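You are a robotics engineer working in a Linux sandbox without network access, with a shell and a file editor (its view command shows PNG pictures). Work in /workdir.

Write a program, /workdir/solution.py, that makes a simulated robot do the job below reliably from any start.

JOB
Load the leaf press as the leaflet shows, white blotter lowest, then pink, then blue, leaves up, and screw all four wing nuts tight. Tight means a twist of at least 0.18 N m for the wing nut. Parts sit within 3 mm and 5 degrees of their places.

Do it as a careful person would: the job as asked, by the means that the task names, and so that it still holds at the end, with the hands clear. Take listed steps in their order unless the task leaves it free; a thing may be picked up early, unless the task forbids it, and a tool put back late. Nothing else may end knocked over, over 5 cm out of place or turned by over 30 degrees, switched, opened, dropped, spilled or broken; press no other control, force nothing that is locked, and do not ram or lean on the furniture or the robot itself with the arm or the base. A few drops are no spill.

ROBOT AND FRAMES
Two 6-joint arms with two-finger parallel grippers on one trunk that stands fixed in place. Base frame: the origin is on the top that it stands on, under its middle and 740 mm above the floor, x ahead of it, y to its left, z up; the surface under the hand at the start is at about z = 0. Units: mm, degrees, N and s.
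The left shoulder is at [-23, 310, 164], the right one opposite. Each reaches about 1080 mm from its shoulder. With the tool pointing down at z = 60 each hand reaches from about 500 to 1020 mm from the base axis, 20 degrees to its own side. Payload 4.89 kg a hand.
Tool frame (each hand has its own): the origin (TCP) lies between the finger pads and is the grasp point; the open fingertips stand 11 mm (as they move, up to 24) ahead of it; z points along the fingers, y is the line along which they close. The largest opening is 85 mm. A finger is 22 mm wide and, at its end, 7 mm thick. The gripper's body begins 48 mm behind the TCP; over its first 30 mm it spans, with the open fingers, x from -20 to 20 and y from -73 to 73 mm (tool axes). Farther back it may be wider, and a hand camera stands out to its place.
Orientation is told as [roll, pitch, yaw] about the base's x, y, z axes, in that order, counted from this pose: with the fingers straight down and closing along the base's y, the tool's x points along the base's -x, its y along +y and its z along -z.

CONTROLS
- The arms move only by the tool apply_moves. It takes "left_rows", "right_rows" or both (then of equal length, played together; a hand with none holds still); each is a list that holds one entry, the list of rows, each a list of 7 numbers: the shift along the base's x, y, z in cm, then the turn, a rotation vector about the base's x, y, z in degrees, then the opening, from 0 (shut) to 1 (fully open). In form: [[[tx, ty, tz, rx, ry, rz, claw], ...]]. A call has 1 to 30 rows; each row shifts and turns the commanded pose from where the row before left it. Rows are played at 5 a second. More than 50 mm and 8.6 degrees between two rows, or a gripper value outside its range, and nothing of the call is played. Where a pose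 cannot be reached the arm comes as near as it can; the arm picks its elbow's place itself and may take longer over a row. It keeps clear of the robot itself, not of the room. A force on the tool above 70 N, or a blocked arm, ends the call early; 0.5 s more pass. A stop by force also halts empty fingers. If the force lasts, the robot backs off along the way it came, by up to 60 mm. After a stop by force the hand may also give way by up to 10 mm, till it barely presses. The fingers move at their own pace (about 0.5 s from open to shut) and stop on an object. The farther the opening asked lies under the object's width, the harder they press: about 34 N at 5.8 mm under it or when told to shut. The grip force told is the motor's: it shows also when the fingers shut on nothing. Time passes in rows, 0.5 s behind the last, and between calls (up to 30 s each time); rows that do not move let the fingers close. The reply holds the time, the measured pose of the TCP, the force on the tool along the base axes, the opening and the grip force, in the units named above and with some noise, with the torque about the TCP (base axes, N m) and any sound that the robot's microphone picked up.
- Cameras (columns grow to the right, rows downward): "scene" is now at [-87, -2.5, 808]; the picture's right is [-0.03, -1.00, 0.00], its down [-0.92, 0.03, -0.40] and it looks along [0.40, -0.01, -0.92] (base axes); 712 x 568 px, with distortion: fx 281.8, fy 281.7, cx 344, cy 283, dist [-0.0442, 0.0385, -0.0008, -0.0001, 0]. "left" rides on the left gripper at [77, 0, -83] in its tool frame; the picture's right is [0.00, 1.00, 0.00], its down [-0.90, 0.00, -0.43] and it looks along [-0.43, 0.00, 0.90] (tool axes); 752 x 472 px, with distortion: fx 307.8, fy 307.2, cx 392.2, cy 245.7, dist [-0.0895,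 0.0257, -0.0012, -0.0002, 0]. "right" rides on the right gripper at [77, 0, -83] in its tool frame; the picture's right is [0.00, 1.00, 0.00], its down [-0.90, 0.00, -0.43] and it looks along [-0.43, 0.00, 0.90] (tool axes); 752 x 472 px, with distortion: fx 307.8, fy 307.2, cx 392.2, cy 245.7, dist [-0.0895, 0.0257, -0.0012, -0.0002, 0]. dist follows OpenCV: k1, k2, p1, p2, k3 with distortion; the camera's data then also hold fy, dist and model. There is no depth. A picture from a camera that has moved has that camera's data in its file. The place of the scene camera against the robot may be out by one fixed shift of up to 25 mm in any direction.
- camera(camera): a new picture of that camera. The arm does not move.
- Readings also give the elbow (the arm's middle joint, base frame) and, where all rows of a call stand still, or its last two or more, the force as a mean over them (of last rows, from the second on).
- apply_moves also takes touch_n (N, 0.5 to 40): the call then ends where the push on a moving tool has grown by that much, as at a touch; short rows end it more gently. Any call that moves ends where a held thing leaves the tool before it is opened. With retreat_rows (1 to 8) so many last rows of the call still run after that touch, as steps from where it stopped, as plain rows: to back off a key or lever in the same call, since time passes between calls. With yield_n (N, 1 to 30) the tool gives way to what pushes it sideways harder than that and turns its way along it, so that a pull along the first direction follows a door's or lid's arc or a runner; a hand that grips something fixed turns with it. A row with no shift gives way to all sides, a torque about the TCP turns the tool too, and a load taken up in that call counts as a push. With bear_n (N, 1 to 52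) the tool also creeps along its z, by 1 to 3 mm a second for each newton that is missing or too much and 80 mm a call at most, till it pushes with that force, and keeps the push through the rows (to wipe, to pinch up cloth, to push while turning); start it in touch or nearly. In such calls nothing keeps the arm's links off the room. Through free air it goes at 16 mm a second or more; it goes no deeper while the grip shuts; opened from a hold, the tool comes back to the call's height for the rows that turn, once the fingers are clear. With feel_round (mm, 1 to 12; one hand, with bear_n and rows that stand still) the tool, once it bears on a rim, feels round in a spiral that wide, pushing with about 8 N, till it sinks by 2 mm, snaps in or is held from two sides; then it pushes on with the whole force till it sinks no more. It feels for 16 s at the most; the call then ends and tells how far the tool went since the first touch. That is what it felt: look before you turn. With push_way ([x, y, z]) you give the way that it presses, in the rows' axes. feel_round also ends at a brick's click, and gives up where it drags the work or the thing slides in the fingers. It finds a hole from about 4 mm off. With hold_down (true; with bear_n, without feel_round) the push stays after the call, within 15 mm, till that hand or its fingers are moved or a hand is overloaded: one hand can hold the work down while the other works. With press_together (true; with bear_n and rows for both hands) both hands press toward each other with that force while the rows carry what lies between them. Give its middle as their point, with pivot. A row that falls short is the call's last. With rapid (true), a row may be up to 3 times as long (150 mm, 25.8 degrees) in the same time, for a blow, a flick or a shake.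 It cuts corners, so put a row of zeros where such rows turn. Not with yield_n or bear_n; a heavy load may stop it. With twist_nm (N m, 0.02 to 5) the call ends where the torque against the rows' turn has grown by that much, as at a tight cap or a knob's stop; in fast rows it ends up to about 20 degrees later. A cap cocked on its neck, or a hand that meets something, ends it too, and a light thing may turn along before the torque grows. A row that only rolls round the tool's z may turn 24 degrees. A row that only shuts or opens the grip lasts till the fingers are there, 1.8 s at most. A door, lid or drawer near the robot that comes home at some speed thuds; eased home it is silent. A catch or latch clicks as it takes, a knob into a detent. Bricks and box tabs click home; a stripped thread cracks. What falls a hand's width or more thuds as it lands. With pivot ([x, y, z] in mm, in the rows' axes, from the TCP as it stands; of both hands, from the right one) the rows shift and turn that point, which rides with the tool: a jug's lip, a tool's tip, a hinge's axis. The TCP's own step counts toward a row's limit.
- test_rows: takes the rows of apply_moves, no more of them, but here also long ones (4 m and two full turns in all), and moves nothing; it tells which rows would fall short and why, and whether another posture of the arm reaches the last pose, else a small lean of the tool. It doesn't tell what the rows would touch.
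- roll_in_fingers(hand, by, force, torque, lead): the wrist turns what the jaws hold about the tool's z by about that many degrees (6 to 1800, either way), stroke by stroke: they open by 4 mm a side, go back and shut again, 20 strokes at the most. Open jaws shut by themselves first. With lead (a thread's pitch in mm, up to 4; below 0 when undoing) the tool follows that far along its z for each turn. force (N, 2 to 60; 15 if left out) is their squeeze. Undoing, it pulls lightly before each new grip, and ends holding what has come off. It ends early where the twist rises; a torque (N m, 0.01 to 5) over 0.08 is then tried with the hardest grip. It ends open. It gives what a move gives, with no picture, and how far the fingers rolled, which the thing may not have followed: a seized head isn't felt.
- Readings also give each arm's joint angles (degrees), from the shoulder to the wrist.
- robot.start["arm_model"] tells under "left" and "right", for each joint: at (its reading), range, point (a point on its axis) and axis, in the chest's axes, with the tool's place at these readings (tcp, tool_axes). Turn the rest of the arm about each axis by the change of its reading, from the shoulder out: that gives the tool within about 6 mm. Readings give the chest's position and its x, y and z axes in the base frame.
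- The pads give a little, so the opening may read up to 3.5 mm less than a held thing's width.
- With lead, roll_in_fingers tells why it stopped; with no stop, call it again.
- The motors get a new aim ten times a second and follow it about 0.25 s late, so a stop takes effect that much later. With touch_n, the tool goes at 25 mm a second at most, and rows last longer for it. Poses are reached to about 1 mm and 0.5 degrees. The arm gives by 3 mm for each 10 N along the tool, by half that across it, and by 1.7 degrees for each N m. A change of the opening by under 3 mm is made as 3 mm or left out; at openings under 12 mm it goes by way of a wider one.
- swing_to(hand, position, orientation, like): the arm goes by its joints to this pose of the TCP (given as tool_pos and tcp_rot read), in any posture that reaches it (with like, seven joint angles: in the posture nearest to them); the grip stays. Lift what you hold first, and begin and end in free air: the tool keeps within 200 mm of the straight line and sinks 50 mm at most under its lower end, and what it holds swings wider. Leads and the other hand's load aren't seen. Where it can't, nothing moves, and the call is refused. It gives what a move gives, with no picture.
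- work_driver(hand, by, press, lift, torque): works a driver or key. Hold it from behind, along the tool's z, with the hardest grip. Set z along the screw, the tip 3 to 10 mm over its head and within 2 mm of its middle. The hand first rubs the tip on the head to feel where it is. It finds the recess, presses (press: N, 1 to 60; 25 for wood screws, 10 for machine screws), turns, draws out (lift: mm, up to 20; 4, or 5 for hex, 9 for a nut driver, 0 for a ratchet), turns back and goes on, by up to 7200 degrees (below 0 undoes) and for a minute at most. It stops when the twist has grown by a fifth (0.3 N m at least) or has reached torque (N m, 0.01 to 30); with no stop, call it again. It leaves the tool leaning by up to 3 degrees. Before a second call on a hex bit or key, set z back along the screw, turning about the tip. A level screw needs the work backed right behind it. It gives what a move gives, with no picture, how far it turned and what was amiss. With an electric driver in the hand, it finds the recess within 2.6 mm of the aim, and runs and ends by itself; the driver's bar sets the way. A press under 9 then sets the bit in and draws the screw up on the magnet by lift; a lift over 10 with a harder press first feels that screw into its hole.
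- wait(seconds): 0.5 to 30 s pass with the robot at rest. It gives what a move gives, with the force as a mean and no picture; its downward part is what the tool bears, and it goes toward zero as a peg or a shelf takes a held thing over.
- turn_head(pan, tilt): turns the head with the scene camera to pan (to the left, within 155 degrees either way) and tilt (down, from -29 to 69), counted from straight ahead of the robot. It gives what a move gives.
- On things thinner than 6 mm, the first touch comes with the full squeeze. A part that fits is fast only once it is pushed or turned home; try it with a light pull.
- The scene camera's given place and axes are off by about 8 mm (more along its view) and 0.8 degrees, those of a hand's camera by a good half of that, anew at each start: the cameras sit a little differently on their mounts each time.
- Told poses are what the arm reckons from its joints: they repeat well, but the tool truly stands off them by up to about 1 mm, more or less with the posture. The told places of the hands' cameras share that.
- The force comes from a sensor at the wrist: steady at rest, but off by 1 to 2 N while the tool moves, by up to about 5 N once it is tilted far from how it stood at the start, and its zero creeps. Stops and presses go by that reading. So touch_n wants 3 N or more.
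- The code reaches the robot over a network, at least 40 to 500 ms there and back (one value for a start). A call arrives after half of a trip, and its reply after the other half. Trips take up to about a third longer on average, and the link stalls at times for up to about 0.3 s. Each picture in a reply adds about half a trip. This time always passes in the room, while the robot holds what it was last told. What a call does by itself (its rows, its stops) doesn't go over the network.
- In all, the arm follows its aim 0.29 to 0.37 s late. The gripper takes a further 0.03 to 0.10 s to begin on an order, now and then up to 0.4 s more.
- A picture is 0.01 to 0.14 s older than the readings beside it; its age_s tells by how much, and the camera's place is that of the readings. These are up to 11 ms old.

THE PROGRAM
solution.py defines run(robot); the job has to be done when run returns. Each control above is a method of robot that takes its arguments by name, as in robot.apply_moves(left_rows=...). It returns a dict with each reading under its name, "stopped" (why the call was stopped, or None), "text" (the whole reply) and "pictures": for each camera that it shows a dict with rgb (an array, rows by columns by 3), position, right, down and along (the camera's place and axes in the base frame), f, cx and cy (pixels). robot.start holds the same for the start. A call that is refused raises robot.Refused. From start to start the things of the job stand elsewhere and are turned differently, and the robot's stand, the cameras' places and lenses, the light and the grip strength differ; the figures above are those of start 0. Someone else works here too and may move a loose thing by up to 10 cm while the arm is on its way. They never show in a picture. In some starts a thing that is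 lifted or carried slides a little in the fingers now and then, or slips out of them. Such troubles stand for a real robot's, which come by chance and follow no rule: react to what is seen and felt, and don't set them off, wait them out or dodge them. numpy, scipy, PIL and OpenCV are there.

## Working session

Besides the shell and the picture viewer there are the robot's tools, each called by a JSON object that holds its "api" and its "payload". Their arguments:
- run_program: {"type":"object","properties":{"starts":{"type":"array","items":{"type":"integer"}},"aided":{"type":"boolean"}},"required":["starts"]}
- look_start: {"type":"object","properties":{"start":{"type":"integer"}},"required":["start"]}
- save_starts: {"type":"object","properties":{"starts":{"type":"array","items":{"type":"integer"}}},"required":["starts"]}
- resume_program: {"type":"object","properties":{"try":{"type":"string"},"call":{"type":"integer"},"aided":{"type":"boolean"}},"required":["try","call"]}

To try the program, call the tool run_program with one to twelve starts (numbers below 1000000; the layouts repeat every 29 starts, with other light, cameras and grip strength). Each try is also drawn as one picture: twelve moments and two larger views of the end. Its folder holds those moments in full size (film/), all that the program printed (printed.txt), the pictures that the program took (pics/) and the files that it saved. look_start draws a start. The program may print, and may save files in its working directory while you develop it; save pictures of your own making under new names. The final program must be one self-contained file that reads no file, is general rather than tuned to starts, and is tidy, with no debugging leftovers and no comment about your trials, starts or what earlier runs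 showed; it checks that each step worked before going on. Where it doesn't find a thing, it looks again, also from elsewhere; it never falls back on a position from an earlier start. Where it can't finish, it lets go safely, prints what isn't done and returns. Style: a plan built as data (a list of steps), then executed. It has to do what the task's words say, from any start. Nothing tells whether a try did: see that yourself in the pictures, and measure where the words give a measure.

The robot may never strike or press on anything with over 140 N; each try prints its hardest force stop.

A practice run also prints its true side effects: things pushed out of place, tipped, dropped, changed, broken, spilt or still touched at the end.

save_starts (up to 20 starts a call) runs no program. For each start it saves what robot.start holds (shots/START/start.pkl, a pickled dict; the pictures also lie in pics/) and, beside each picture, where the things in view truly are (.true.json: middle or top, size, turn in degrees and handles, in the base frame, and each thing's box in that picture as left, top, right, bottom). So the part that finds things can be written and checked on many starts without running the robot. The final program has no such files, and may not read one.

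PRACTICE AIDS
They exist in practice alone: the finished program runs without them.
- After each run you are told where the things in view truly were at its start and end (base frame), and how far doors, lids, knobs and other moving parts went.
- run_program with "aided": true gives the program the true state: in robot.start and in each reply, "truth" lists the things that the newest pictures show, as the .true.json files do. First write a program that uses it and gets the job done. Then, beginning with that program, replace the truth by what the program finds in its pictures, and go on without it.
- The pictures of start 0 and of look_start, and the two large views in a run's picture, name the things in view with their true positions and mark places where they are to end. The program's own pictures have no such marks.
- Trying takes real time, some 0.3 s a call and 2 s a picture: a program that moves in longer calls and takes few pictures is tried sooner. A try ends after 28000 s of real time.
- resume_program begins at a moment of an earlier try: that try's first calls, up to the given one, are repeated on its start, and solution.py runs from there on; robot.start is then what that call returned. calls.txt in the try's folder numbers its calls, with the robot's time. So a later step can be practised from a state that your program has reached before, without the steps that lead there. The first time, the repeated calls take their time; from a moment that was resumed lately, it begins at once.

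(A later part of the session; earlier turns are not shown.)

View /workdir/view/ov0.png

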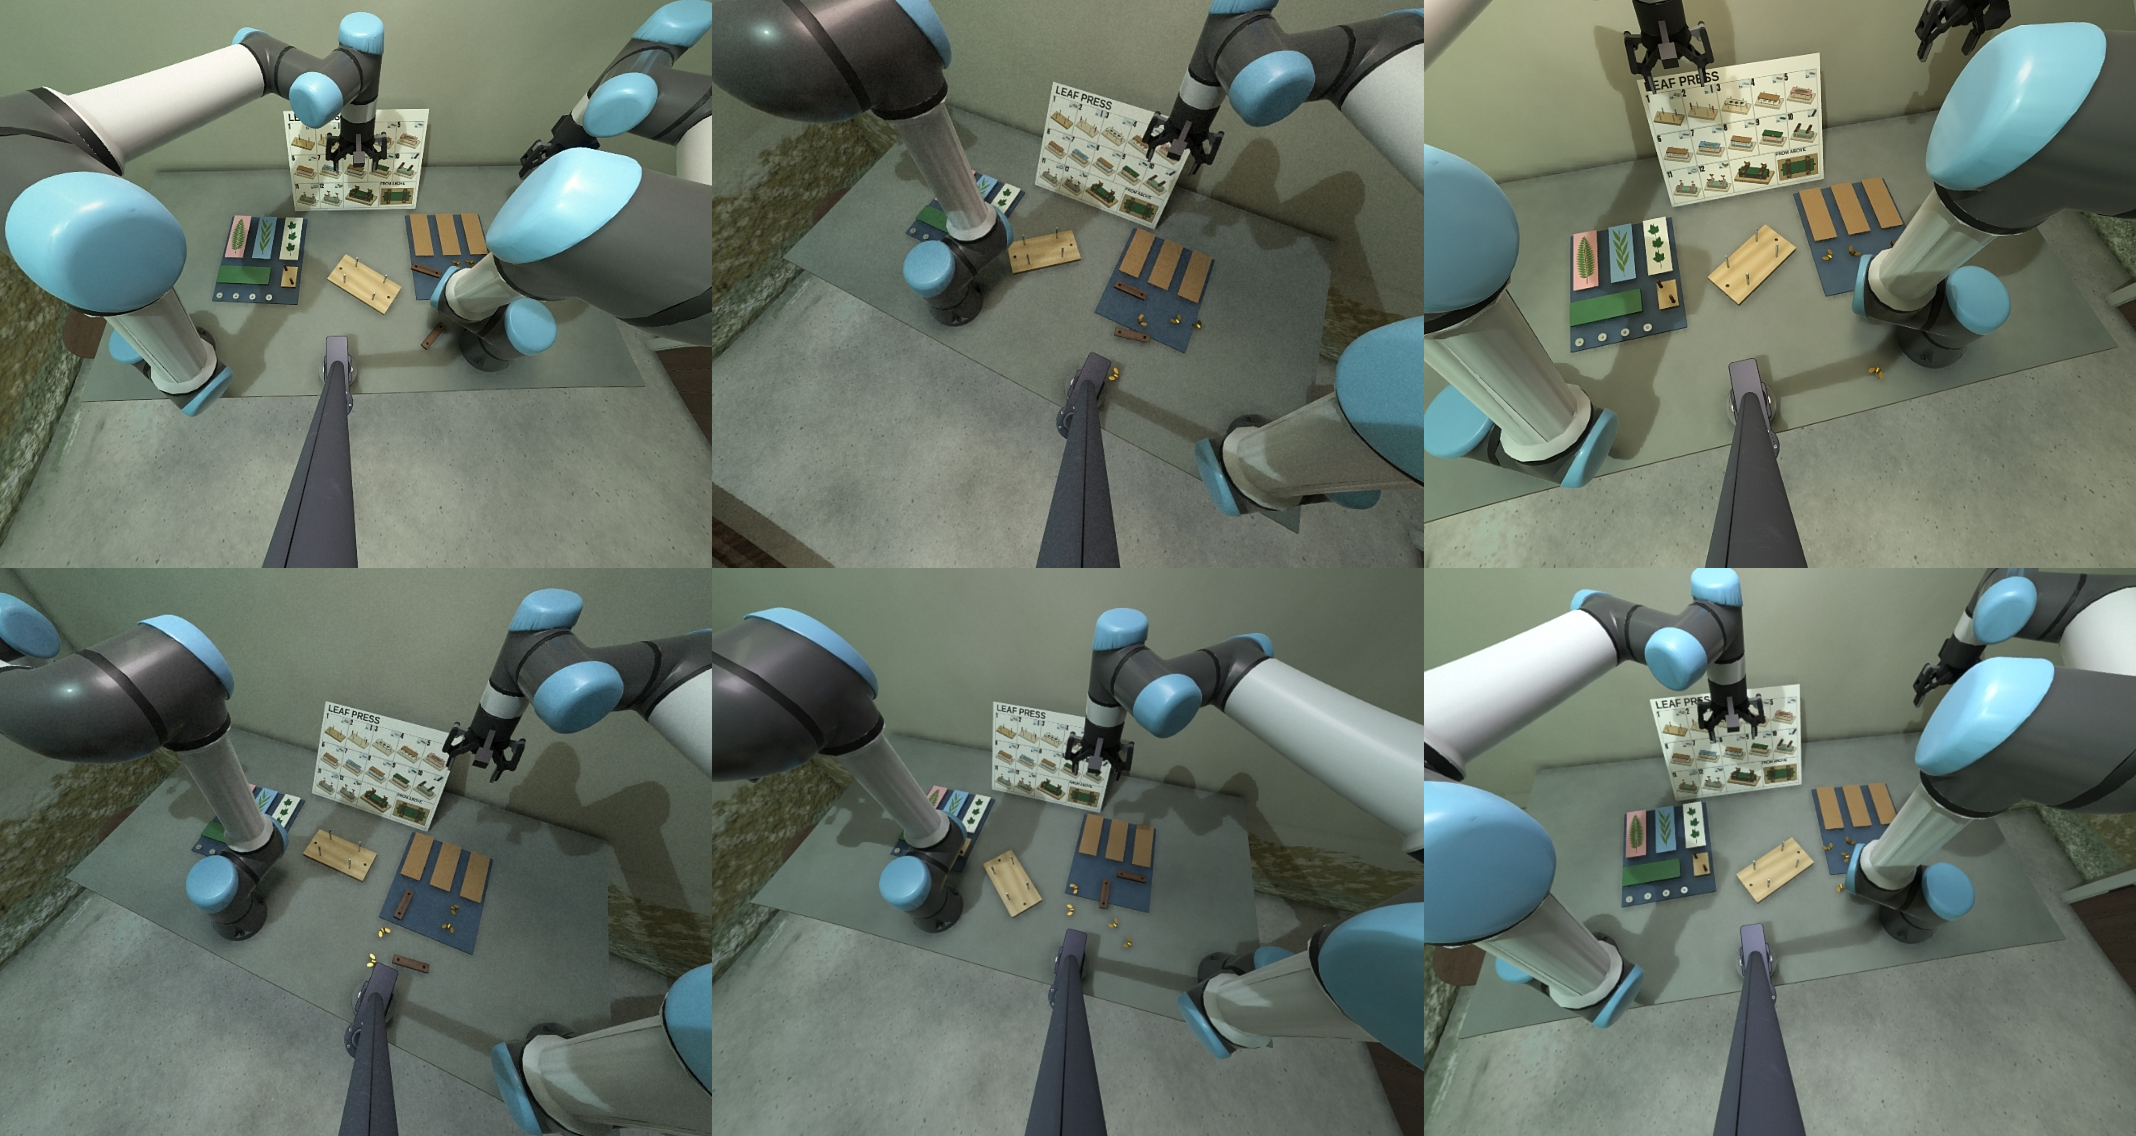

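```bash
cd /workdir; grep -E "==|batten|wing|base" view/ov.txt | sed -n '30,400p' | sed 's/\[92.0, 22.0, 12.0\]//; s/\[204.0, 104.0, 68.0\]//; s/\.0//g'
```

```text
    leaf press base [368, 274, 34]  114 0 [0, 68]
== 7 [241.4, 902.6, 353.1] [472.6, 46.1, 248.9] [32.5, 68.8]
    clamp batten [201, -176, 12]  -88 0 [6, 18]
    clamp batten [241, -36, 12]  -143 0 [6, 18]
    leaf press base [342, 228, 34]  -132 0 [0, 68]
== 8 [225.4, 924, 268.2] [474.6, -13.1, 338.5] [20, 62.5]
    clamp batten [209, -19, 12]  -94 0 [6, 18]
    clamp batten [235, -161, 12]  -23 0 [6, 18]
    leaf press base [313, 223, 34]  -137 0 [0, 68]
    wing nut [155, 48, 7] [32, 13, 18] -54 90 [0, 13]
== 9 [470.7, -64.8, 274.8] [338.1, -495.8, 263.4] [-7.2, 64.1]
    clamp batten [123, -245, 6]  86 0 [0, 12]
    clamp batten [169, -356, 10]  -173 4 [0, 19]
    leaf press base [232, -36, 34]  -172 0 [0, 68]
== 10 [552.7, 95.3, 245.1] [459.1, -322.6, 353.5] [-4.2, 66.2]
    clamp batten [227, -407, 12]  -47 0 [6, 18]
    clamp batten [309, -342, 12]  -88 0 [6, 18]
    leaf press base [235, -8, 34]  95 0 [0, 68]
    wing nut [131, -178, 7] [32, 13, 18] 0 90 [0, 13]
== 11 [474.1, -25.8, 297.4] [539.3, -555.1, 299.8] [2.4, 64.4]
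    clamp batten [14, -186, 6]  95 0 [0, 12]
    clamp batten [283, -258, 12]  88 0 [6, 18]
    leaf press base [216, -51, 34]  6 0 [0, 68]
== 12 [615.3, 276.6, 331.6] [510.5, -232.7, 351.8] [6, 65.7]
    clamp batten [92, -104, 6]  -139 0 [0, 12]
    clamp batten [222, -179, 12]  101 0 [6, 18]
    leaf press base [230, 41, 34]  106 0 [0, 68]
    wing nut [77, -179, 7] [32, 13, 18] 83 90 [0, 13]
    wing nut [139, -200, 7] [32, 13, 18] -9 90 [0, 13]
    wing nut [214, -100, 13] [32, 13, 18] 170 90 [6, 19]
== 13 [239.6, 911.9, 289.8] [472.7, 37.9, 308] [26.3, 64.9]
    clamp batten [135, -159, 6]  146 0 [0, 12]
    clamp batten [249, -181, 12]  -94 0 [6, 18]
    leaf press base [290, 205, 34]  125 0 [0, 68]
== 14 [262.2, 901.7, 324.4] [474.1, -29, 343.9] [21.6, 65.9]
    clamp batten [93, -95, 6]  14 0 [0, 12]
    clamp batten [107, 50, 6]  -46 0 [0, 12]
    leaf press base [325, 258, 34]  -150 0 [0, 68]
== 15 [560.7, -13.8, 317.9] [349.9, -898, 269.9] [-24.1, 62.1]
    clamp batten [130, -680, 6]  164 0 [0, 12]
    clamp batten [270, -679, 12]  -30 0 [6, 18]
    leaf press base [295, -292, 34]  -37 0 [0, 68]
== 16 [665.9, 215.8, 266.7] [536.9, -426.5, 311.4] [0.6, 59.5]
    clamp batten [109, -209, 6]  -121 0 [0, 12]
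    clamp batten [292, -345, 12]  -93 0 [6, 18]
    leaf press base [227, 43, 34]  7 0 [0, 68]
    wing nut [187, -212, 6] [32, 13, 18] -131 100 [-5, 18]
    wing nut [204, -259, 13] [32, 13, 18] -25 90 [6, 19]
    wing nut [281, -221, 13] [32, 13, 18] -71 90 [6, 19]
    wing nut [295, -172, 13] [32, 13, 18] -27 90 [6, 19]
== 17 [470, -67.7, 271.3] [207, -924.7, 304.6] [-22.5, 66.1]
    clamp batten [242, -708, 11]  -163 12 [0, 22]
    clamp batten [301, -508, 12]  -90 0 [6, 18]
    leaf press base [336, -293, 34]  -102 0 [0, 68]
== 18 [239.2, 913, 315.7] [474.3, 28, 252.9] [19.1, 65.5]
    clamp batten [72, -101, 6]  -62 0 [0, 12]
    clamp batten [257, -210, 11]  -57 6 [0, 22]
    leaf press base [326, 259, 34]  133 0 [0, 68]
== 19 [215.2, 920.9, 274.7] [473, 39.2, 309.9] [17.4, 65.5]
    clamp batten [121, -44, 6]  74 0 [0, 12]
    clamp batten [138, -196, 6]  136 0 [0, 12]
    leaf press base [275, 272, 34]  -101 0 [0, 68]
== 20 [228.8, 919.3, 354.1] [560.6, -11.1, 323.8] [31.4, 61.5]
    clamp batten [237, 11, 12]  -134 0 [6, 18]
    clamp batten [274, -85, 12]  -167 0 [6, 18]
    leaf press base [366, 231, 34]  34 0 [0, 68]
== 21 [378.9, 875.2, 289] [474.6, 15.1, 296.7] [22.6, 64.9]
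    clamp batten [184, -83, 11]  156 6 [0, 21]
    clamp batten [334, -254, 6]  -2 0 [0, 12]
    leaf press base [239, 232, 34]  130 0 [0, 68]
    wing nut [126, 48, 7] [32, 13, 18] 103 90 [0, 13]
    wing nut [202, 50, 13] [32, 13, 18] -96 90 [6, 19]
    wing nut [305, -42, 13] [32, 13, 18] 35 90 [6, 19]
== 22 [227.3, 910.5, 312.2] [385.8, 42.1, 329.5] [22, 65.6]
    clamp batten [106, 25, 6]  -92 0 [0, 12]
    clamp batten [314, -199, 12]  87 0 [6, 18]
    leaf press base [244, 232, 34]  -83 0 [0, 68]
== 23 [385.1, -50.8, 303.9] [362.4, -472.1, 316] [-3, 66.1]
    clamp batten [83, -294, 6]  -109 0 [0, 12]
    clamp batten [250, -390, 12]  12 0 [6, 18]
    leaf press base [338, -114, 34]  -151 0 [0, 68]
== 24 [262.7, 894.4, 330.6] [474.1, 25.7, 256.4] [25.4, 58.7]
    clamp batten [119, 33, 6]  87 0 [0, 12]
    clamp batten [120, -114, 6]  22 0 [0, 12]
    leaf press base [340, 225, 34]  -175 0 [0, 68]
== 25 [322.1, 771.4, 259.8] [389.3, 6.3, 347.2] [22.8, 63.5]
    clamp batten [230, -27, 12]  18 0 [6, 18]
    clamp batten [293, -199, 12]  -113 0 [6, 18]
    leaf press base [310, 263, 34]  13 0 [0, 68]
== 26 [388.4, 866.2, 322.7] [472.5, 53.5, 284.4] [27.3, 63.7]
    clamp batten [128, 53, 6]  80 0 [0, 12]
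    clamp batten [192, -35, 6]  -92 0 [0, 12]
    leaf press base [294, 250, 34]  90 0 [0, 68]
== 27 [516.4, 695.8, 357.6] [590.8, -523.7, 271.4] [0.1, 68.8]
    clamp batten [68, -218, 6]  57 0 [0, 12]
    clamp batten [294, -266, 12]  85 0 [6, 18]
    leaf press base [221, 14, 34]  -18 0 [0, 68]
    wing nut [47, -312, 7] [32, 13, 18] -69 90 [0, 13]
    wing nut [166, -266, 7] [32, 13, 18] 34 90 [0, 13]
    wing nut [285, -191, 13] [32, 13, 18] 32 90 [6, 19]
== 28 [584.9, 138.6, 261.2] [614.4, -511.2, 274.8] [0.5, 63.9]
    clamp batten [304, -257, 12]  -85 0 [6, 18]
    leaf press base [243, -17, 34]  -166 0 [0, 68]
    wing nut [193, -249, 8] [32, 13, 18] -38 115 [-5, 21]
    wing nut [254, -234, 13] [32, 13, 18] -124 90 [6, 19]
```

View /workdir/view/ov1.png

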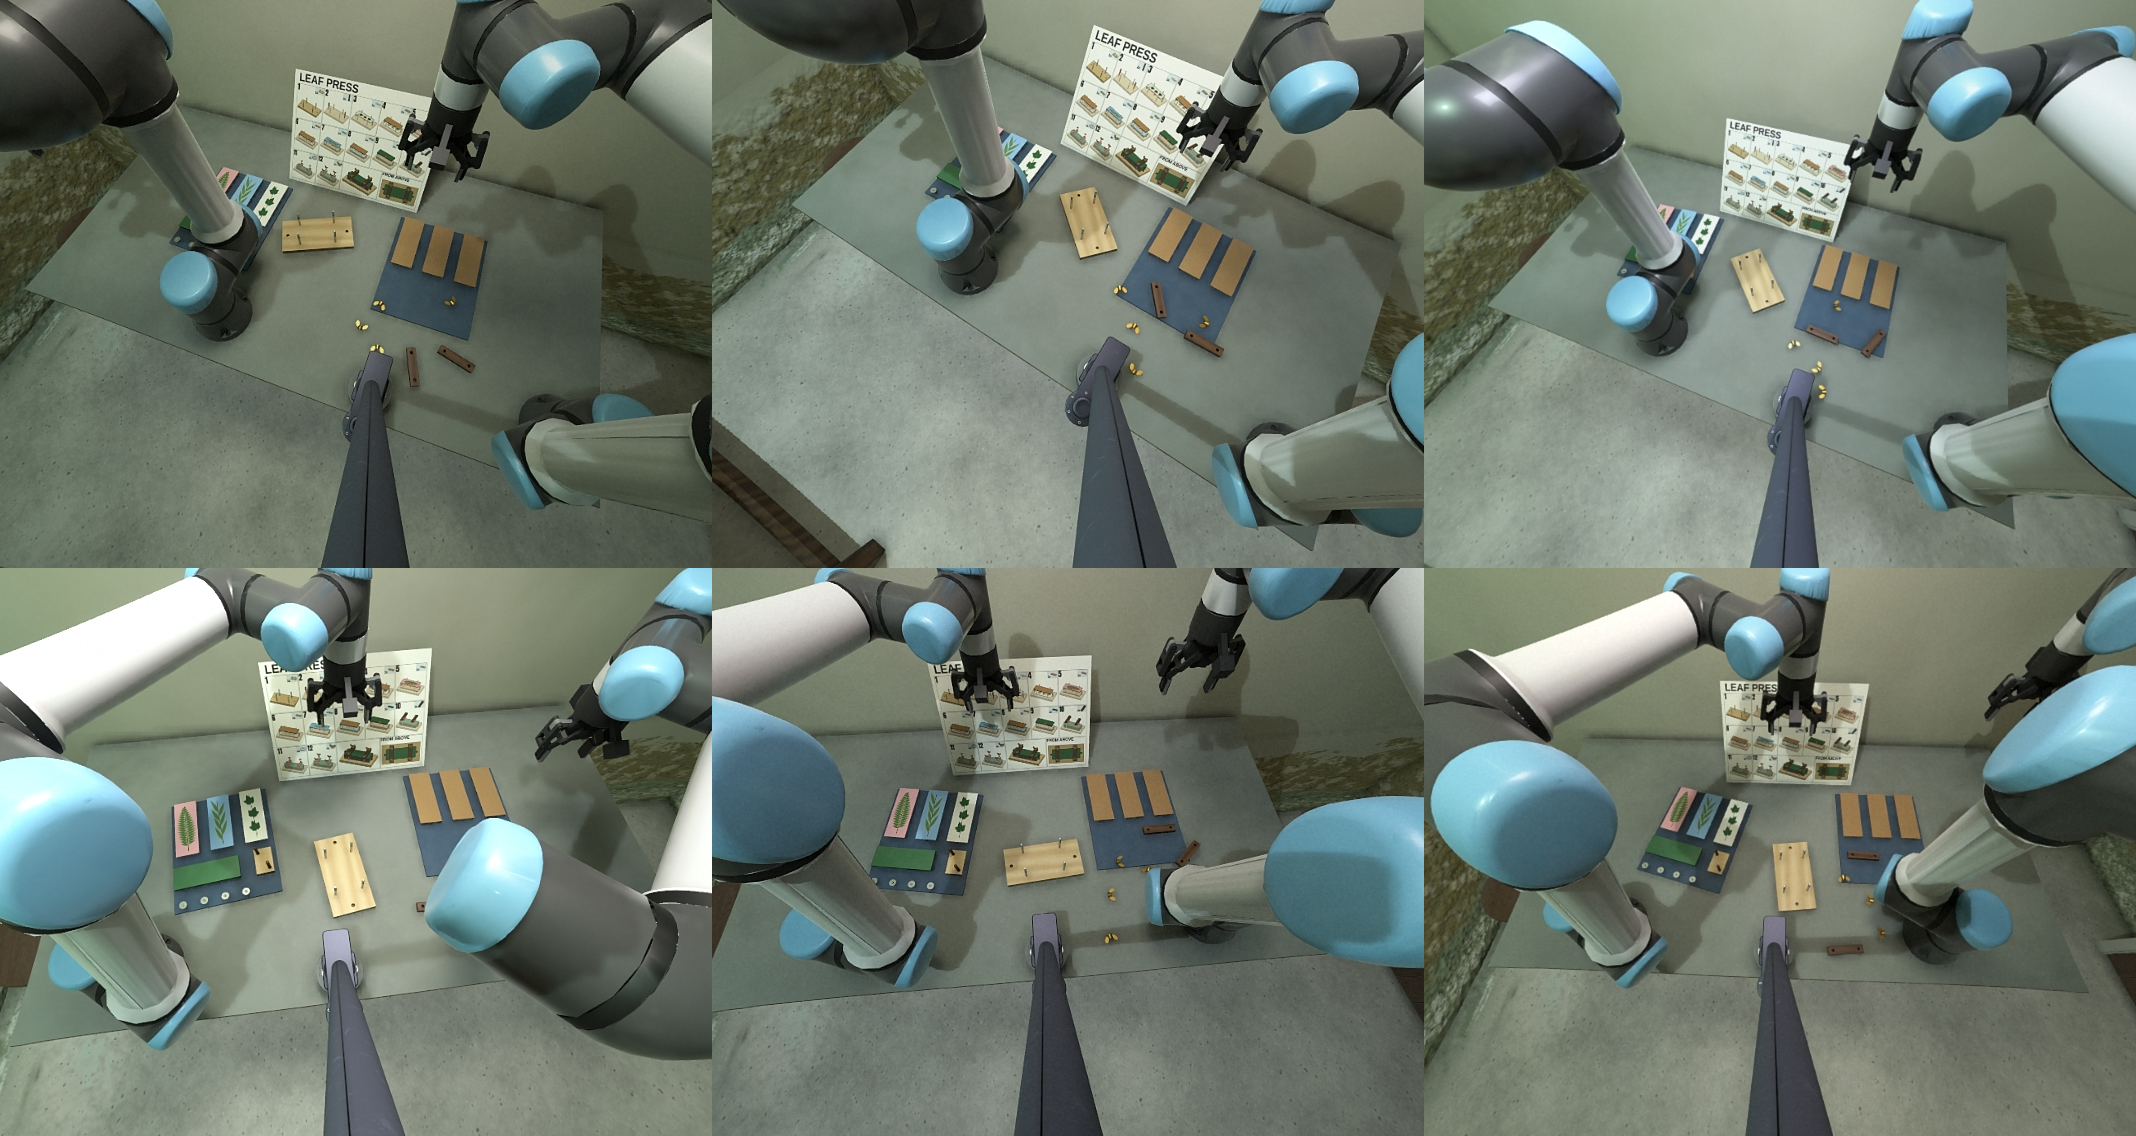

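```bash
cd /workdir; cat > dev/ov2.py <<'E'
import json,pickle,numpy as np,cv2
# top-down rectified views of the start scene pictures
def proj(p,P):
    d=P-np.array(p['position']);x=d@p['right']/(d@p['along']);y=d@p['down']/(d@p['along'])
    k1,k2,p1,p2,_=p['dist'];r=x*x+y*y;g=1+k1*r+k2*r*r
    return np.stack([p['cx']+p['f']*(x*g+2*p1*x*y+p2*(r+2*x*x)),p['cy']+p['fy']*(y*g+p1*(r+2*y*y)+2*p2*x*y)],-1)
tiles=[]
for s in range(29):
    d=pickle.load(open(f'shots/{s}/start.pkl','rb'));p=d['pictures']['scene']
    X,Y=np.meshgrid(np.arange(650,-150,-2.5),np.arange(800,-850,-2.5),indexing='ij')
    uv=proj(p,np.stack([X,Y,0*X+5],-1)).astype('f4')
    im=cv2.remap(p['rgb'][...,::-1],uv[...,0],uv[...,1],cv2.INTER_CUBIC)
    for q in [(0,0),(60,420),(60,-420)]:
        cv2.circle(im,(int((800-q[1])/2.5),int((650-q[0])/2.5)),4,(0,0,255),-1)
    cv2.putText(im,str(s),(5,25),0,1,(0,255,255),2)
    tiles.append(im)
tiles.append(tiles[0]*0)
cv2.imwrite('view/td0.png',np.vstack([np.hstack(tiles[12+r*3:12+r*3+3]) for r in range(3)]))
cv2.imwrite('view/td1.png',np.vstack([np.hstack(tiles[21+r*3:21+r*3+3]) for r in range(3)]))
E
python3 dev/ov2.py
```

```text
(no output)
```

View /workdir/view/td0.png

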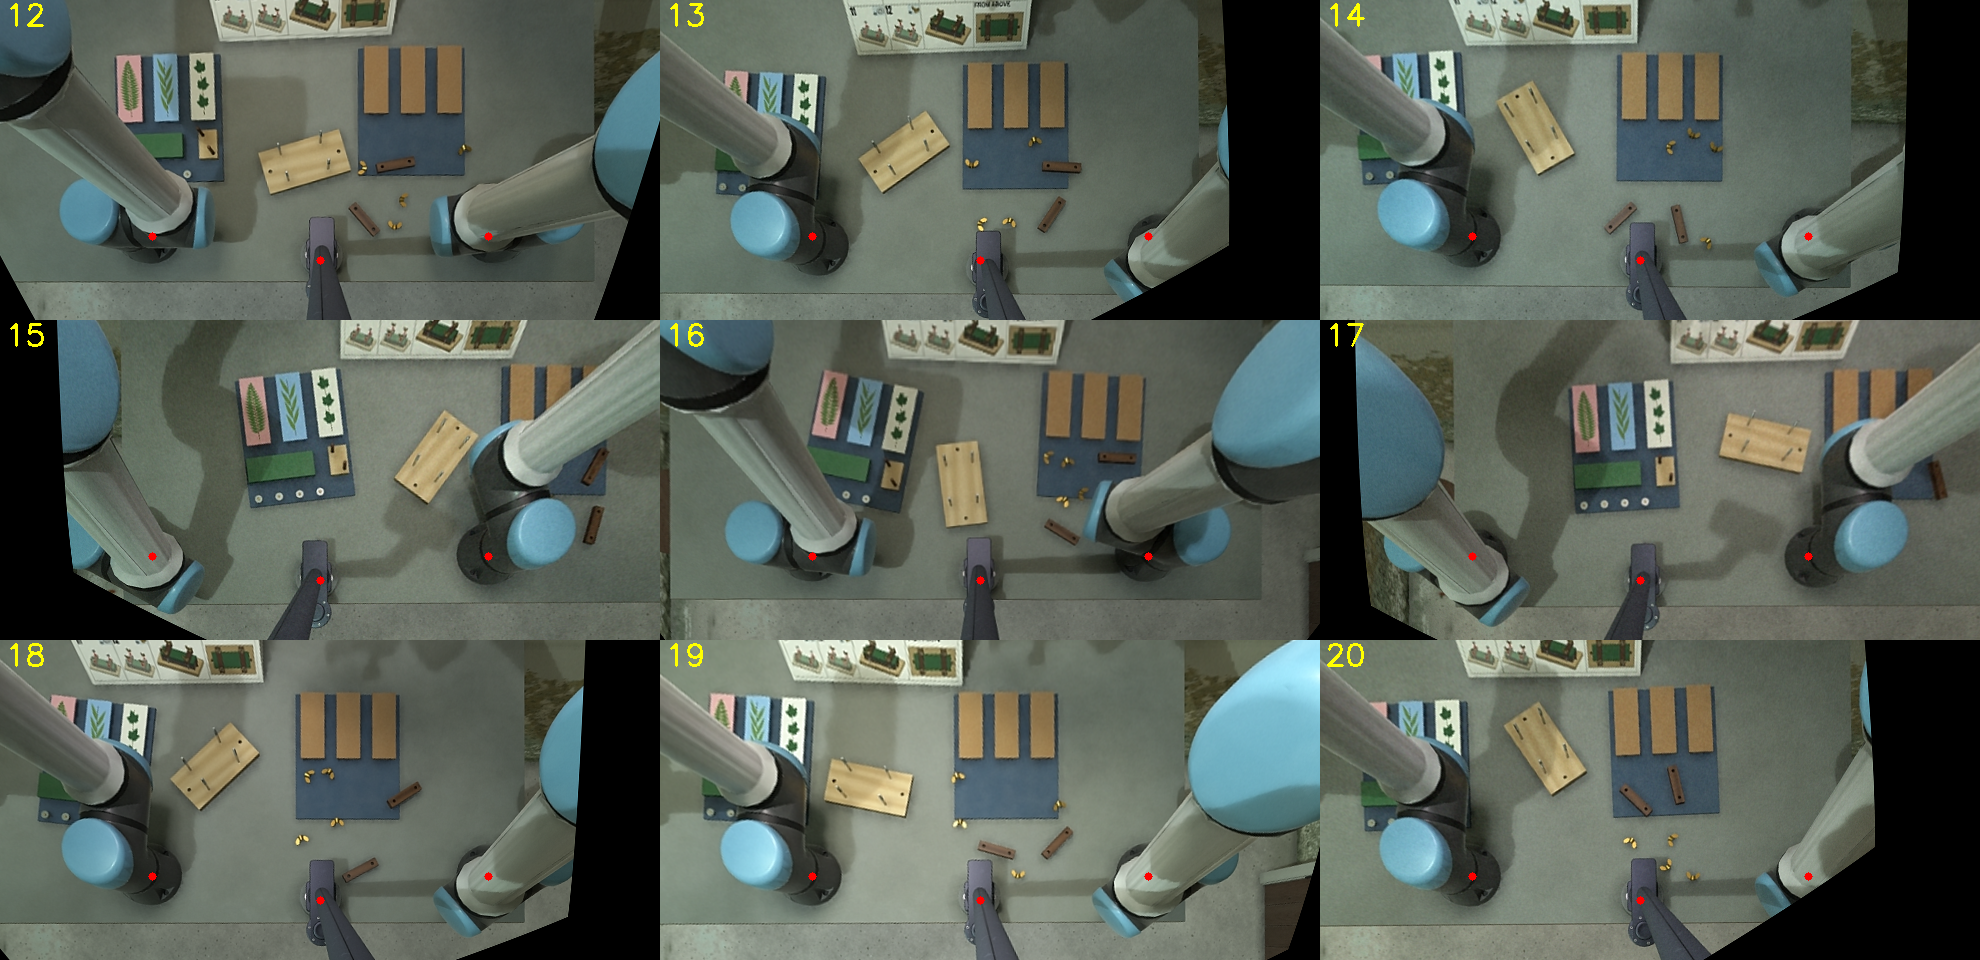

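View /workdir/view/td1.png

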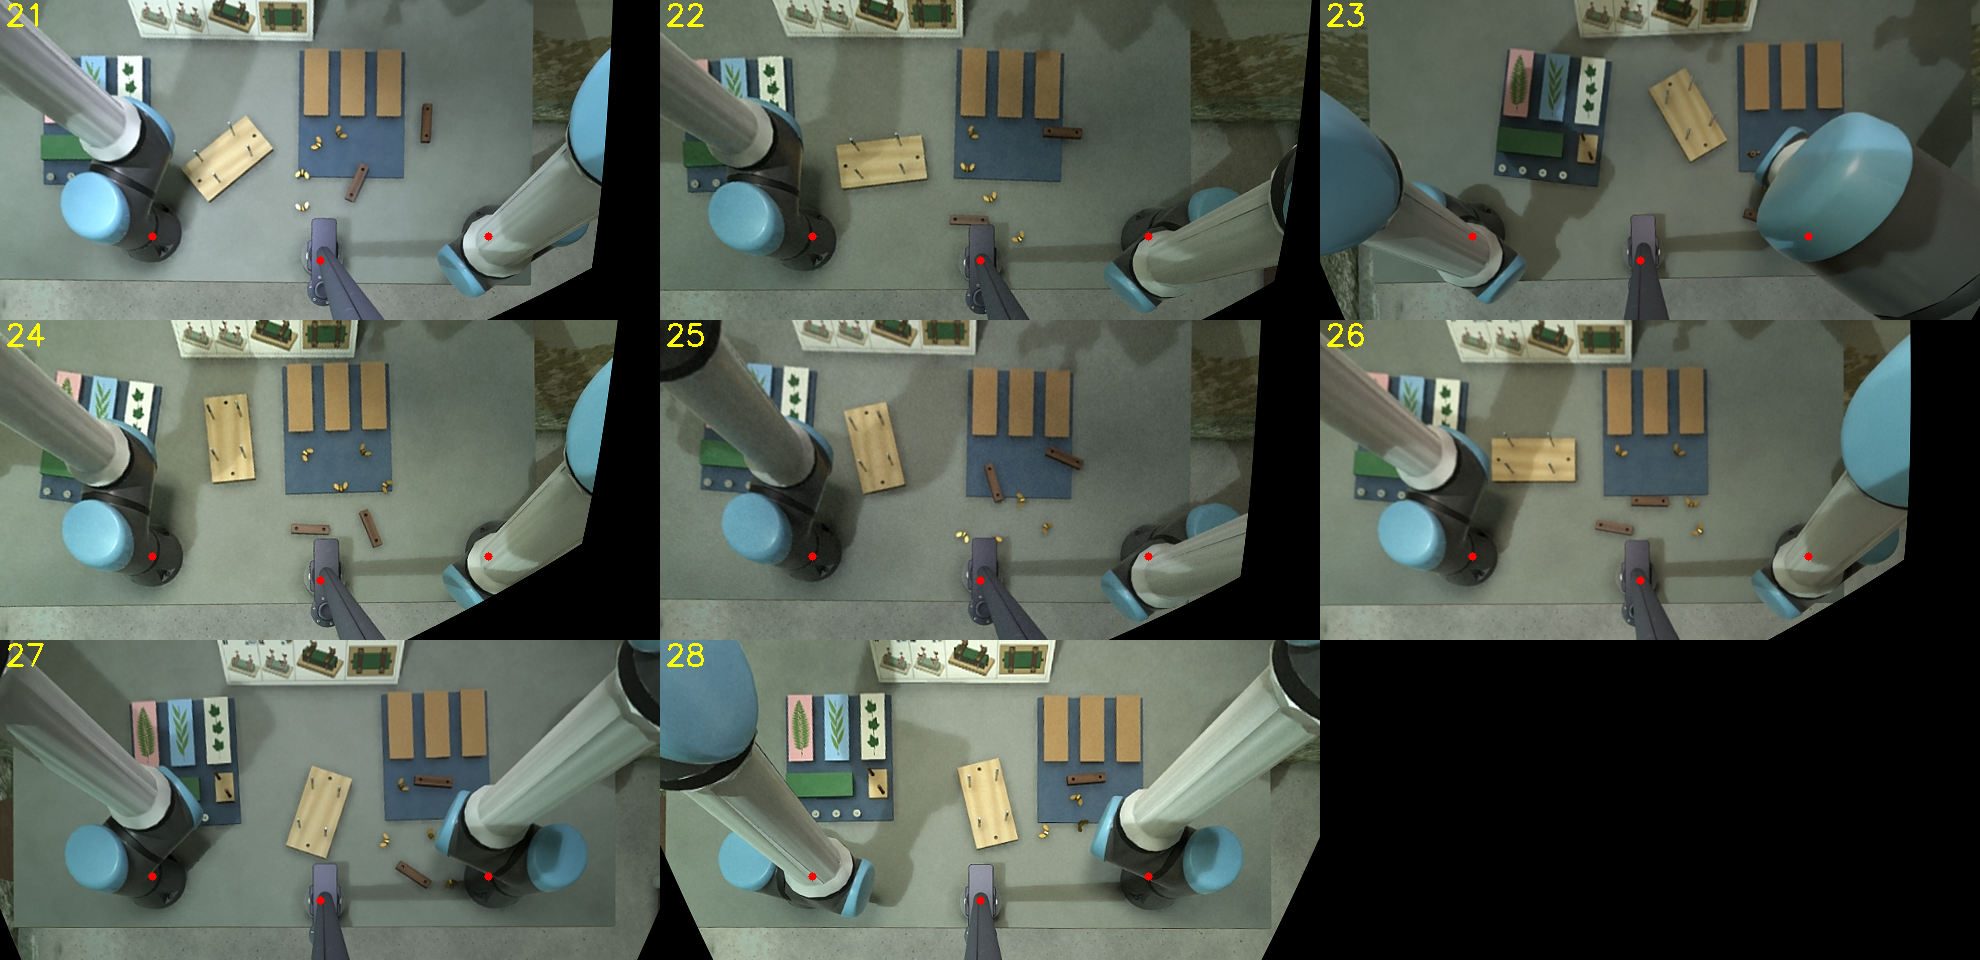

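```bash
cd /workdir; cat > dev/mini.py <<'E'
import numpy as np, os, sys, pickle
from scipy.spatial.transform import Rotation as Rot
R0=np.diag([-1.,1,-1])
def rot_of(rpy): return Rot.from_euler('xyz',rpy,degrees=True).as_matrix()@R0
def rpy_of(R): return Rot.from_matrix(R@R0).as_euler('xyz',degrees=True)
class M:
    def __init__(s,robot):
        s.r=robot; s.last=robot.start
        s.p={h:np.array(robot.start[h+'_tool_pos'],float) for h in('left','right')}
        s.R={h:rot_of(robot.start[h+'_tcp_rot']) for h in('left','right')}
        s.g={h:min(1,robot.start[h+'_grip_width']/85) for h in('left','right')}
    def sync(s,h):
        s.p[h]=np.array(s.last[h+'_tool_pos'],float); s.R[h]=rot_of(s.last[h+'_tcp_rot'])
    def rows(s,h,p=None,R=None,g=None,step=45,astep=8,tail=0):
        p=s.p[h] if p is None else np.array(p,float); R=s.R[h] if R is None else R
        g=s.g[h] if g is None else g
        d=p-s.p[h]; w=Rot.from_matrix(R@s.R[h].T).as_rotvec(degrees=True)
        n=int(max(1,np.ceil(np.linalg.norm(d)/step),np.ceil(np.linalg.norm(w)/astep)))
        return [list(map(float,[*(d/n/10),*(w/n),g]))]*n+[[0,0,0,0,0,0,float(g)]]*tail,p,R,g
    def go(s,h,p=None,R=None,g=None,step=45,astep=8,tail=0,**k):
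        rows,p,R,g=s.rows(h,p,R,g,step,astep,tail)
        for i in range(0,len(rows),30):
            s.last=s.r.apply_moves(**{h+'_rows':[rows[i:i+30]]},**k)
            if s.last['stopped']: break
        s.g[h]=g
        if s.last['stopped']:
            print('STOP',s.last['stopped']); s.sync(h)
        else: s.p[h],s.R[h]=p,R
        return s.last
    def show(s,h,tag=''):
        L=s.last; print(tag,h,'t',L['clock'],L[h+'_tool_pos'],L[h+'_tcp_rot'],'F',L[h+'_wrist_force'],'T',L[h+'_wrist_torque'],'w',L[h+'_grip_width'],L[h+'_grip_force'],L[h+'_joint angles'])
E
cat > dev/e1.py <<'E'
def run(robot):
    print(os.getcwd(), os.listdir('.'), sys.version)
    print([a for a in dir(robot) if not a.startswith('_')])
    m=M(robot)
    h='left'
    r=m.go(h,[420,-57,300]); print(r['text']); print(r.keys(), r['pictures'].keys())
    m.go(h,[500,-30,230],rot_of([0,-35,0])); m.show(h)
    r=robot.camera(camera=h); print(r['text'])
    for y in (70,-30,-130):
      for x,z in((520,130),(560,230)):
        m.go(h,[x,y,z],rot_of([0,-35,0])); m.show(h)
        robot.camera(camera=h)
    m.go(h,[420,-57,300],rot_of([0,0,0]))
    rows=m.rows(h,[100,0,40],step=400)[0]
    r=robot.test_rows(left_rows=[rows]); print(r)
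    rows=m.rows(h,[47,-312,10],step=45)[0]
    r=robot.test_rows(left_rows=[rows]); print(r)
    rows=m.rows('right',[47,-312,10],step=45)[0]
    r=robot.test_rows(right_rows=[rows]); print(r)
    m.go(h,[257,-84,130]); robot.camera(camera=h)
    m.go(h,[280,140,100]); robot.camera(camera=h)
    m.go(h,[240,260,60]); robot.camera(camera=h)
    m.go(h,[300,100,200]); robot.camera(camera=h)
    m.go(h,[300,-200,200]); robot.camera(camera=h)
E
cat dev/mini.py dev/e1.py > solution.py
```

```text
(no output)
```

{"api": "run_program", "payload": {"starts": [0], "aided": true}}

```text
start 0: the program ran to its end; ended at 23 s after 29 calls; force stops 0; side effects: none; picture: runs/004_start0/film.png
truly, at the start (base frame, mm): leaf press base middle [257.0, -84.0, 34.0], turned 55.0 degrees; end stop middle [259.0, 133.0, 29.0], turned -94.0 degrees; ivy blotter middle [422.0, 144.0, 16.0], turned -4.0 degrees; drying card middle [425.0, -458.0, 16.0], turned 0.0 degrees; fern blotter middle [434.0, 319.0, 16.0], turned -4.0 degrees; drying card middle [425.0, -282.0, 16.0], turned 0.0 degrees; willow blotter middle [428.0, 232.0, 16.0], turned -4.0 degrees; drying card middle [425.0, -370.0, 16.0], turned 0.0 degrees; pressing plate middle [289.0, 284.0, 19.0], turned -94.0 degrees; clamp batten middle [294.0, -280.0, 12.0], turned -112.0 degrees; clamp batten middle [90.0, -274.0, 6.0], turned 136.0 degrees; wide washer middle [226.0, 351.0, 15.0], turned -94.0 degrees; wide washer middle [223.0, 301.0, 15.0], turned -94.0 degrees; wide washer middle [219.0, 252.0, 15.0], turned -94.0 degrees; wide washer middle [215.0, 202.0, 15.0], turned -94.0 degrees; wing nut middle [314.0, -425.0, 13.0], turned -143.0 degrees
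truly, at the end (base frame, mm): leaf press base middle [257.0, -84.0, 34.0], turned 55.0 degrees; end stop middle [304.0, 154.0, 29.0], turned -94.0 degrees; end stop middle [259.0, 133.0, 29.0], turned -94.0 degrees; ivy blotter middle [422.0, 144.0, 16.0], turned -4.0 degrees; drying card middle [425.0, -458.0, 16.0], turned 0.0 degrees; fern blotter middle [434.0, 319.0, 16.0], turned -4.0 degrees; drying card middle [425.0, -282.0, 16.0], turned 0.0 degrees; willow blotter middle [428.0, 232.0, 16.0], turned -4.0 degrees; drying card middle [425.0, -370.0, 16.0], turned 0.0 degrees; pressing plate middle [289.0, 284.0, 19.0], turned -94.0 degrees; clamp batten middle [294.0, -280.0, 12.0], turned -112.0 degrees; clamp batten middle [90.0, -274.0, 6.0], turned 136.0 degrees; wide washer middle [226.0, 351.0, 15.0], turned -94.0 degrees; wide washer middle [223.0, 301.0, 15.0], turned -94.0 degrees; wide washer middle [219.0, 252.0, 15.0], turned -94.0 degrees; wide washer middle [215.0, 202.0, 15.0], turned -94.0 degrees
by 24.0 mm and 0.0 degrees; no clear posture reaches the last pose from here)", 'right hand would fall short': "row 6, 7, 8, 9, 10, 11, 12 (row 6: the arm would meet the robot's body; short by 24.0 mm and 0.0 degrees; no clear posture reaches the last pose from here)", 'truth': [{'name': 'leaf press base', 'centre': [257.0, -84.0, 34.0], 'size': [204.0, 104.0, 68.0], 'yaw': 55.0, 'tilt': 0, 'foot_top_z': [0.0, 68.0]}, {'name': 'end stop', 'centre': [259.0, 133.0, 29.0], 'size': [8.0, 8.0, 44.0], 'yaw': -94.0, 'tilt': 0, 'foot_top_z': [7.0, 51.0]}, {'name': 'ivy blotter', 'centre': [422.0, 144.0, 16.0], 'size': [161.0, 58.0, 3.0], 'yaw': -4.0, 'tilt': 0, 'foot_top_z': [14.0, 17.0]}, {'name': 'drying card', 'centre': [425.0, -458.0, 16.0], 'size': [161.0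, 58.0, 4.0], 'yaw': 0.0, 'tilt': 0, 'foot_top_z': [14.0, 18.0]}, {'name': 'fern blotter', 'centre': [434.0, 319.0, 16.0], 'size': [161.0, 58.0, 3.0], 'yaw': -4.0, 'tilt': 0, 'foot_top_z': [14.0, 17.0]}, {'name': 'drying card', 'centre': [425.0, -282.0, 16.0], 'size': [161.0, 58.0, 4.0], 'yaw': 0.0, 'tilt': 0, 'foot_top_z': [14.0, 18.0]}, {'name': 'willow blotter', 'centre': [428.0, 232.0, 16.0], 'size': [161.0, 58.0, 3.0], 'yaw': -4.0, 'tilt': 0, 'foot_top_z': [14.0, 17.0]}, {'name': 'drying card', 'centre': [425.0, -370.0, 16.0], 'size': [161.0, 58.0, 4.0], 'yaw': 0.0, 'tilt': 0, 'foot_top_z': [14.0, 18.0]}, {'name': 'pressing plate', 'centre': [289.0, 284.0, 19.0], 'size': [161.0, 58.0, 9.0], 'yaw': -94.0, 'tilt': 0, 'foot_top_z': [14.0, 23.0]}, {'name': 'clamp batten', 'centre': [294.0, -280.0, 12.0], 'size': [92.0, 22.0, 12.0], 'yaw': -112.0, 'tilt': 0, 'foot_top_z': [6.0, 18.0]}, {'name': 'clamp batten', 'centre': [90.0, -274.0, 6.0], 'size': [92.0, 22.0, 12.0], 'yaw': 136.0, 'tilt': 0, 'foot_top_z': [0.0, 12.0]}, {'name': 'wide washer', 'centre': [226.0, 351.0, 15.0], 'size': [18.0, 18.0, 2.0], 'yaw': -94.0, 'tilt': 0, 'foot_top_z': [14.0, 16.0]}, {'name': 'wide washer', 'centre': [223.0, 301.0, 15.0], 'size': [18.0, 18.0, 2.0], 'yaw': -94.0, 'tilt': 0, 'foot_top_z': [14.0, 16.0]}, {'name': 'wide washer', 'centre': [219.0, 252.0, 15.0], 'size': [18.0, 18.0, 2.0], 'yaw': -94.0, 'tilt': 0, 'foot_top_z': [14.0, 16.0]}, {'name': 'wide washer', 'centre': [215.0, 202.0, 15.0], 'size': [18.0, 18.0, 2.0], 'yaw': -94.0, 'tilt': 0, 'foot_top_z': [14.0, 16.0]}, {'name': 'wing nut', 'centre': [314.0, -425.0, 13.0], 'size': [32.0, 13.0, 18.0], 'yaw': -143.0, 'tilt': 90, 'foot_top_z': [6.0, 19.0]}], 'pictures': {}}
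```

```bash
cd /workdir; ls runs/004_start0 runs/004_start0/pics | head -70; cut -c1-700 runs/004_start0/printed.txt | grep -v truth | head -70; grep -o "^{'[a-z_ ]*':.\{0,500\}" runs/004_start0/printed.txt; cat runs/004_start0/calls.txt | head -8
```

```text
runs/004_start0:
calls.txt
film
film.png
pics
printed.txt
solution.py

runs/004_start0/pics:
000_left.json
000_left.png
000_right.json
000_right.png
000_scene.json
000_scene.png
003_left.json
003_left.png
005_left.json
005_left.png
008_left.json
008_left.png
010_left.json
010_left.png
012_left.json
012_left.png
014_left.json
014_left.png
017_left.json
017_left.png
023_left.json
023_left.png
026_left.json
026_left.png
028_left.json
028_left.png
030_left.json
030_left.png
033_left.json
033_left.png
/workdir/runs/004_start0 ['.link', 'solution.py', 'printed.txt', 'pics'] 3.13.15 (main, Aug  5 2026, 12:25:43) [GCC 15.3.0]
['Refused', 'start']
clock: 1.1
left_tool_pos: [419.7, -56.9, 300.0]
left_tcp_rot: [0.0, -0.1, 0.0]
left_wrist_force: [0.0, 0.6, 0.1]
left_wrist_torque: [-0.07, 0.03, 0.01]
left_grip_width: 85.1
left_grip_force: 0.1
left_joint angles: [40.0, 12.4, 0.0, 83.0, 95.6, 90.1, 40.0]
left_elbow: [125.9, 356.2, 578.9]
right_tool_pos: [446.7, -537.6, 253.1]
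right_tcp_rot: [0.0, 0.0, 0.0]
right_wrist_force: [0.0, 0.0, 0.3]
right_wrist_torque: [0.0, 0.0, 0.0]
right_grip_width: 85.1
right_grip_force: 0.0
right_joint angles: [-36.3, -13.9, 0.0, 115.9, 102.0, 90.0, -36.3]
right_elbow: [-18.2, -353.9, 577.1]
left joints allow a turn about the tool's z of: [210.0, -130.0]
chest position: [-0.0, -0.0, 164.1]
chest axes: [[1.0, 0.0, 0.0], [0.0, 1.0, 0.0], [0.0, 0.0, 1.0]]
head pan, tilt: [-1.9, 66.4]
 left t 2.8 [499.7, -29.9, 230.5] [-0.3, -34.9, 0.1] F [-1.2, 1.6, -0.1] T [-0.18, -0.13, -0.15] w 85.1 0.0 [41.8, 13.0, 0.0, 106.9, 147.5, 112.2, 36.3]
taken
 left t 4.4 [520.4, 70.8, 130.2] [-0.4, -35.0, 0.1] F [-0.2, 1.6, -0.7] T [-0.17, -0.08, -0.15] w 85.1 0.0 [30.8, 15.4, 0.0, 123.8, 170.4, 106.8, 26.1]
 left t 5.8 [559.5, 70.1, 229.7] [-0.2, -34.8, 0.1] F [-1.0, 1.8, -0.7] T [-0.22, -0.15, -0.18] w 85.1 0.0 [28.6, 9.0, 0.0, 113.0, 153.5, 105.7, 24.1]
 left t 7.4 [519.5, -30.7, 129.5] [-0.1, -35.0, 0.1] F [-0.5, 2.8, 0.2] T [-0.34, -0.01, -0.26] w 85.1 0.0 [40.5, 23.2, 0.0, 111.1, 162.3, 111.9, 35.1]
 left t 8.8 [559.6, -30.0, 229.8] [-0.2, -34.9, 0.1] F [-0.7, 2.0, -0.8] T [-0.24, -0.13, -0.2] w 85.1 0.0 [37.8, 17.8, 0.0, 101.0, 147.7, 110.4, 32.5]
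 left t 10.3 [519.8, -130.3, 130.4] [-0.1, -35.0, 0.1] F [0.1, 2.1, -0.4] T [-0.25, -0.01, -0.2] w 85.1 0.2 [47.6, 31.6, 0.0, 96.2, 153.1, 115.0, 42.0]
 left t 11.7 [559.9, -129.8, 230.0] [-0.2, -34.9, 0.1] F [-0.3, 2.6, 0.1] T [-0.3, -0.02, -0.25] w 85.1 0.1 [44.9, 27.3, 0.0, 86.4, 140.1, 113.7, 39.3]
{'stopped': None, 'text': "left hand would fall short: row 2 (row 2: the arm would meet the robot's body; short by 7.0 mm and 0.0 degrees; no clear posture reaches the last pose from here; it does with the tool turned by [-15.0, 0.0, 0.0] degrees about the base axes)", 'left hand would fall short': "row 2 (row 2: the arm would meet the robot's body; short by 7.0 mm and 0.0 degrees; no clear posture reaches the last pose from here; it does with the tool turned by [-15.0, 0.0, 0.0] degrees about the base axe
{'stopped': None, 'text': 'left hand would fall short: row 7, 8, 9, 10, 11, 12 (row 7: the arm would meet the other arm; short by 31.0 mm and 0.0 degrees; no clear posture reaches the last pose from here)', 'left hand would fall short': 'row 7, 8, 9, 10, 11, 12 (row 7: the arm would meet the other arm; short by 31.0 mm and 0.0 degrees; no clear posture reaches the last pose from here)', 'truth': [{'name': 'leaf press base', 'centre': [257.0, -84.0, 34.0], 'size': [204.0, 104.0, 68.0], 'yaw': 55.0, 'tilt': 
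{'stopped': None, 'text': "right hand would fall short: row 6, 7, 8, 9, 10, 11, 12 (row 6: the arm would meet the robot's body; short by 24.0 mm and 0.0 degrees; no clear posture reaches the last pose from here)", 'right hand would fall short': "row 6, 7, 8, 9, 10, 11, 12 (row 6: the arm would meet the robot's body; short by 24.0 mm and 0.0 degrees; no clear posture reaches the last pose from here)", 'truth': [{'name': 'leaf press base', 'centre': [257.0, -84.0, 34.0], 'size': [204.0, 104.0, 68.0], 'yaw': 
1 1.1 s apply_moves
2 2.8 s apply_moves
3 2.9 s camera
4 4.4 s apply_moves
5 4.5 s camera
6 5.8 s apply_moves
7 5.8 s camera
8 7.4 s apply_moves
```

```bash
cd /workdir; python3 -c "
import cv2,numpy as np
P='runs/004_start0/pics/%03d_left.png'
a=[cv2.imread(P%i)[::-1,::-1] for i in (3,5,8,10,12,14)]
cv2.imwrite('view/a.png',np.vstack([np.hstack(a[0:2]),np.hstack(a[2:4]),np.hstack(a[4:6])]))
a=[cv2.imread(P%i)[::-1,::-1] for i in (23,26,28,33)]
cv2.imwrite('view/b.png',np.vstack([np.hstack(a[0:2]),np.hstack(a[2:4])]))
"
```

```text
(no output)
```

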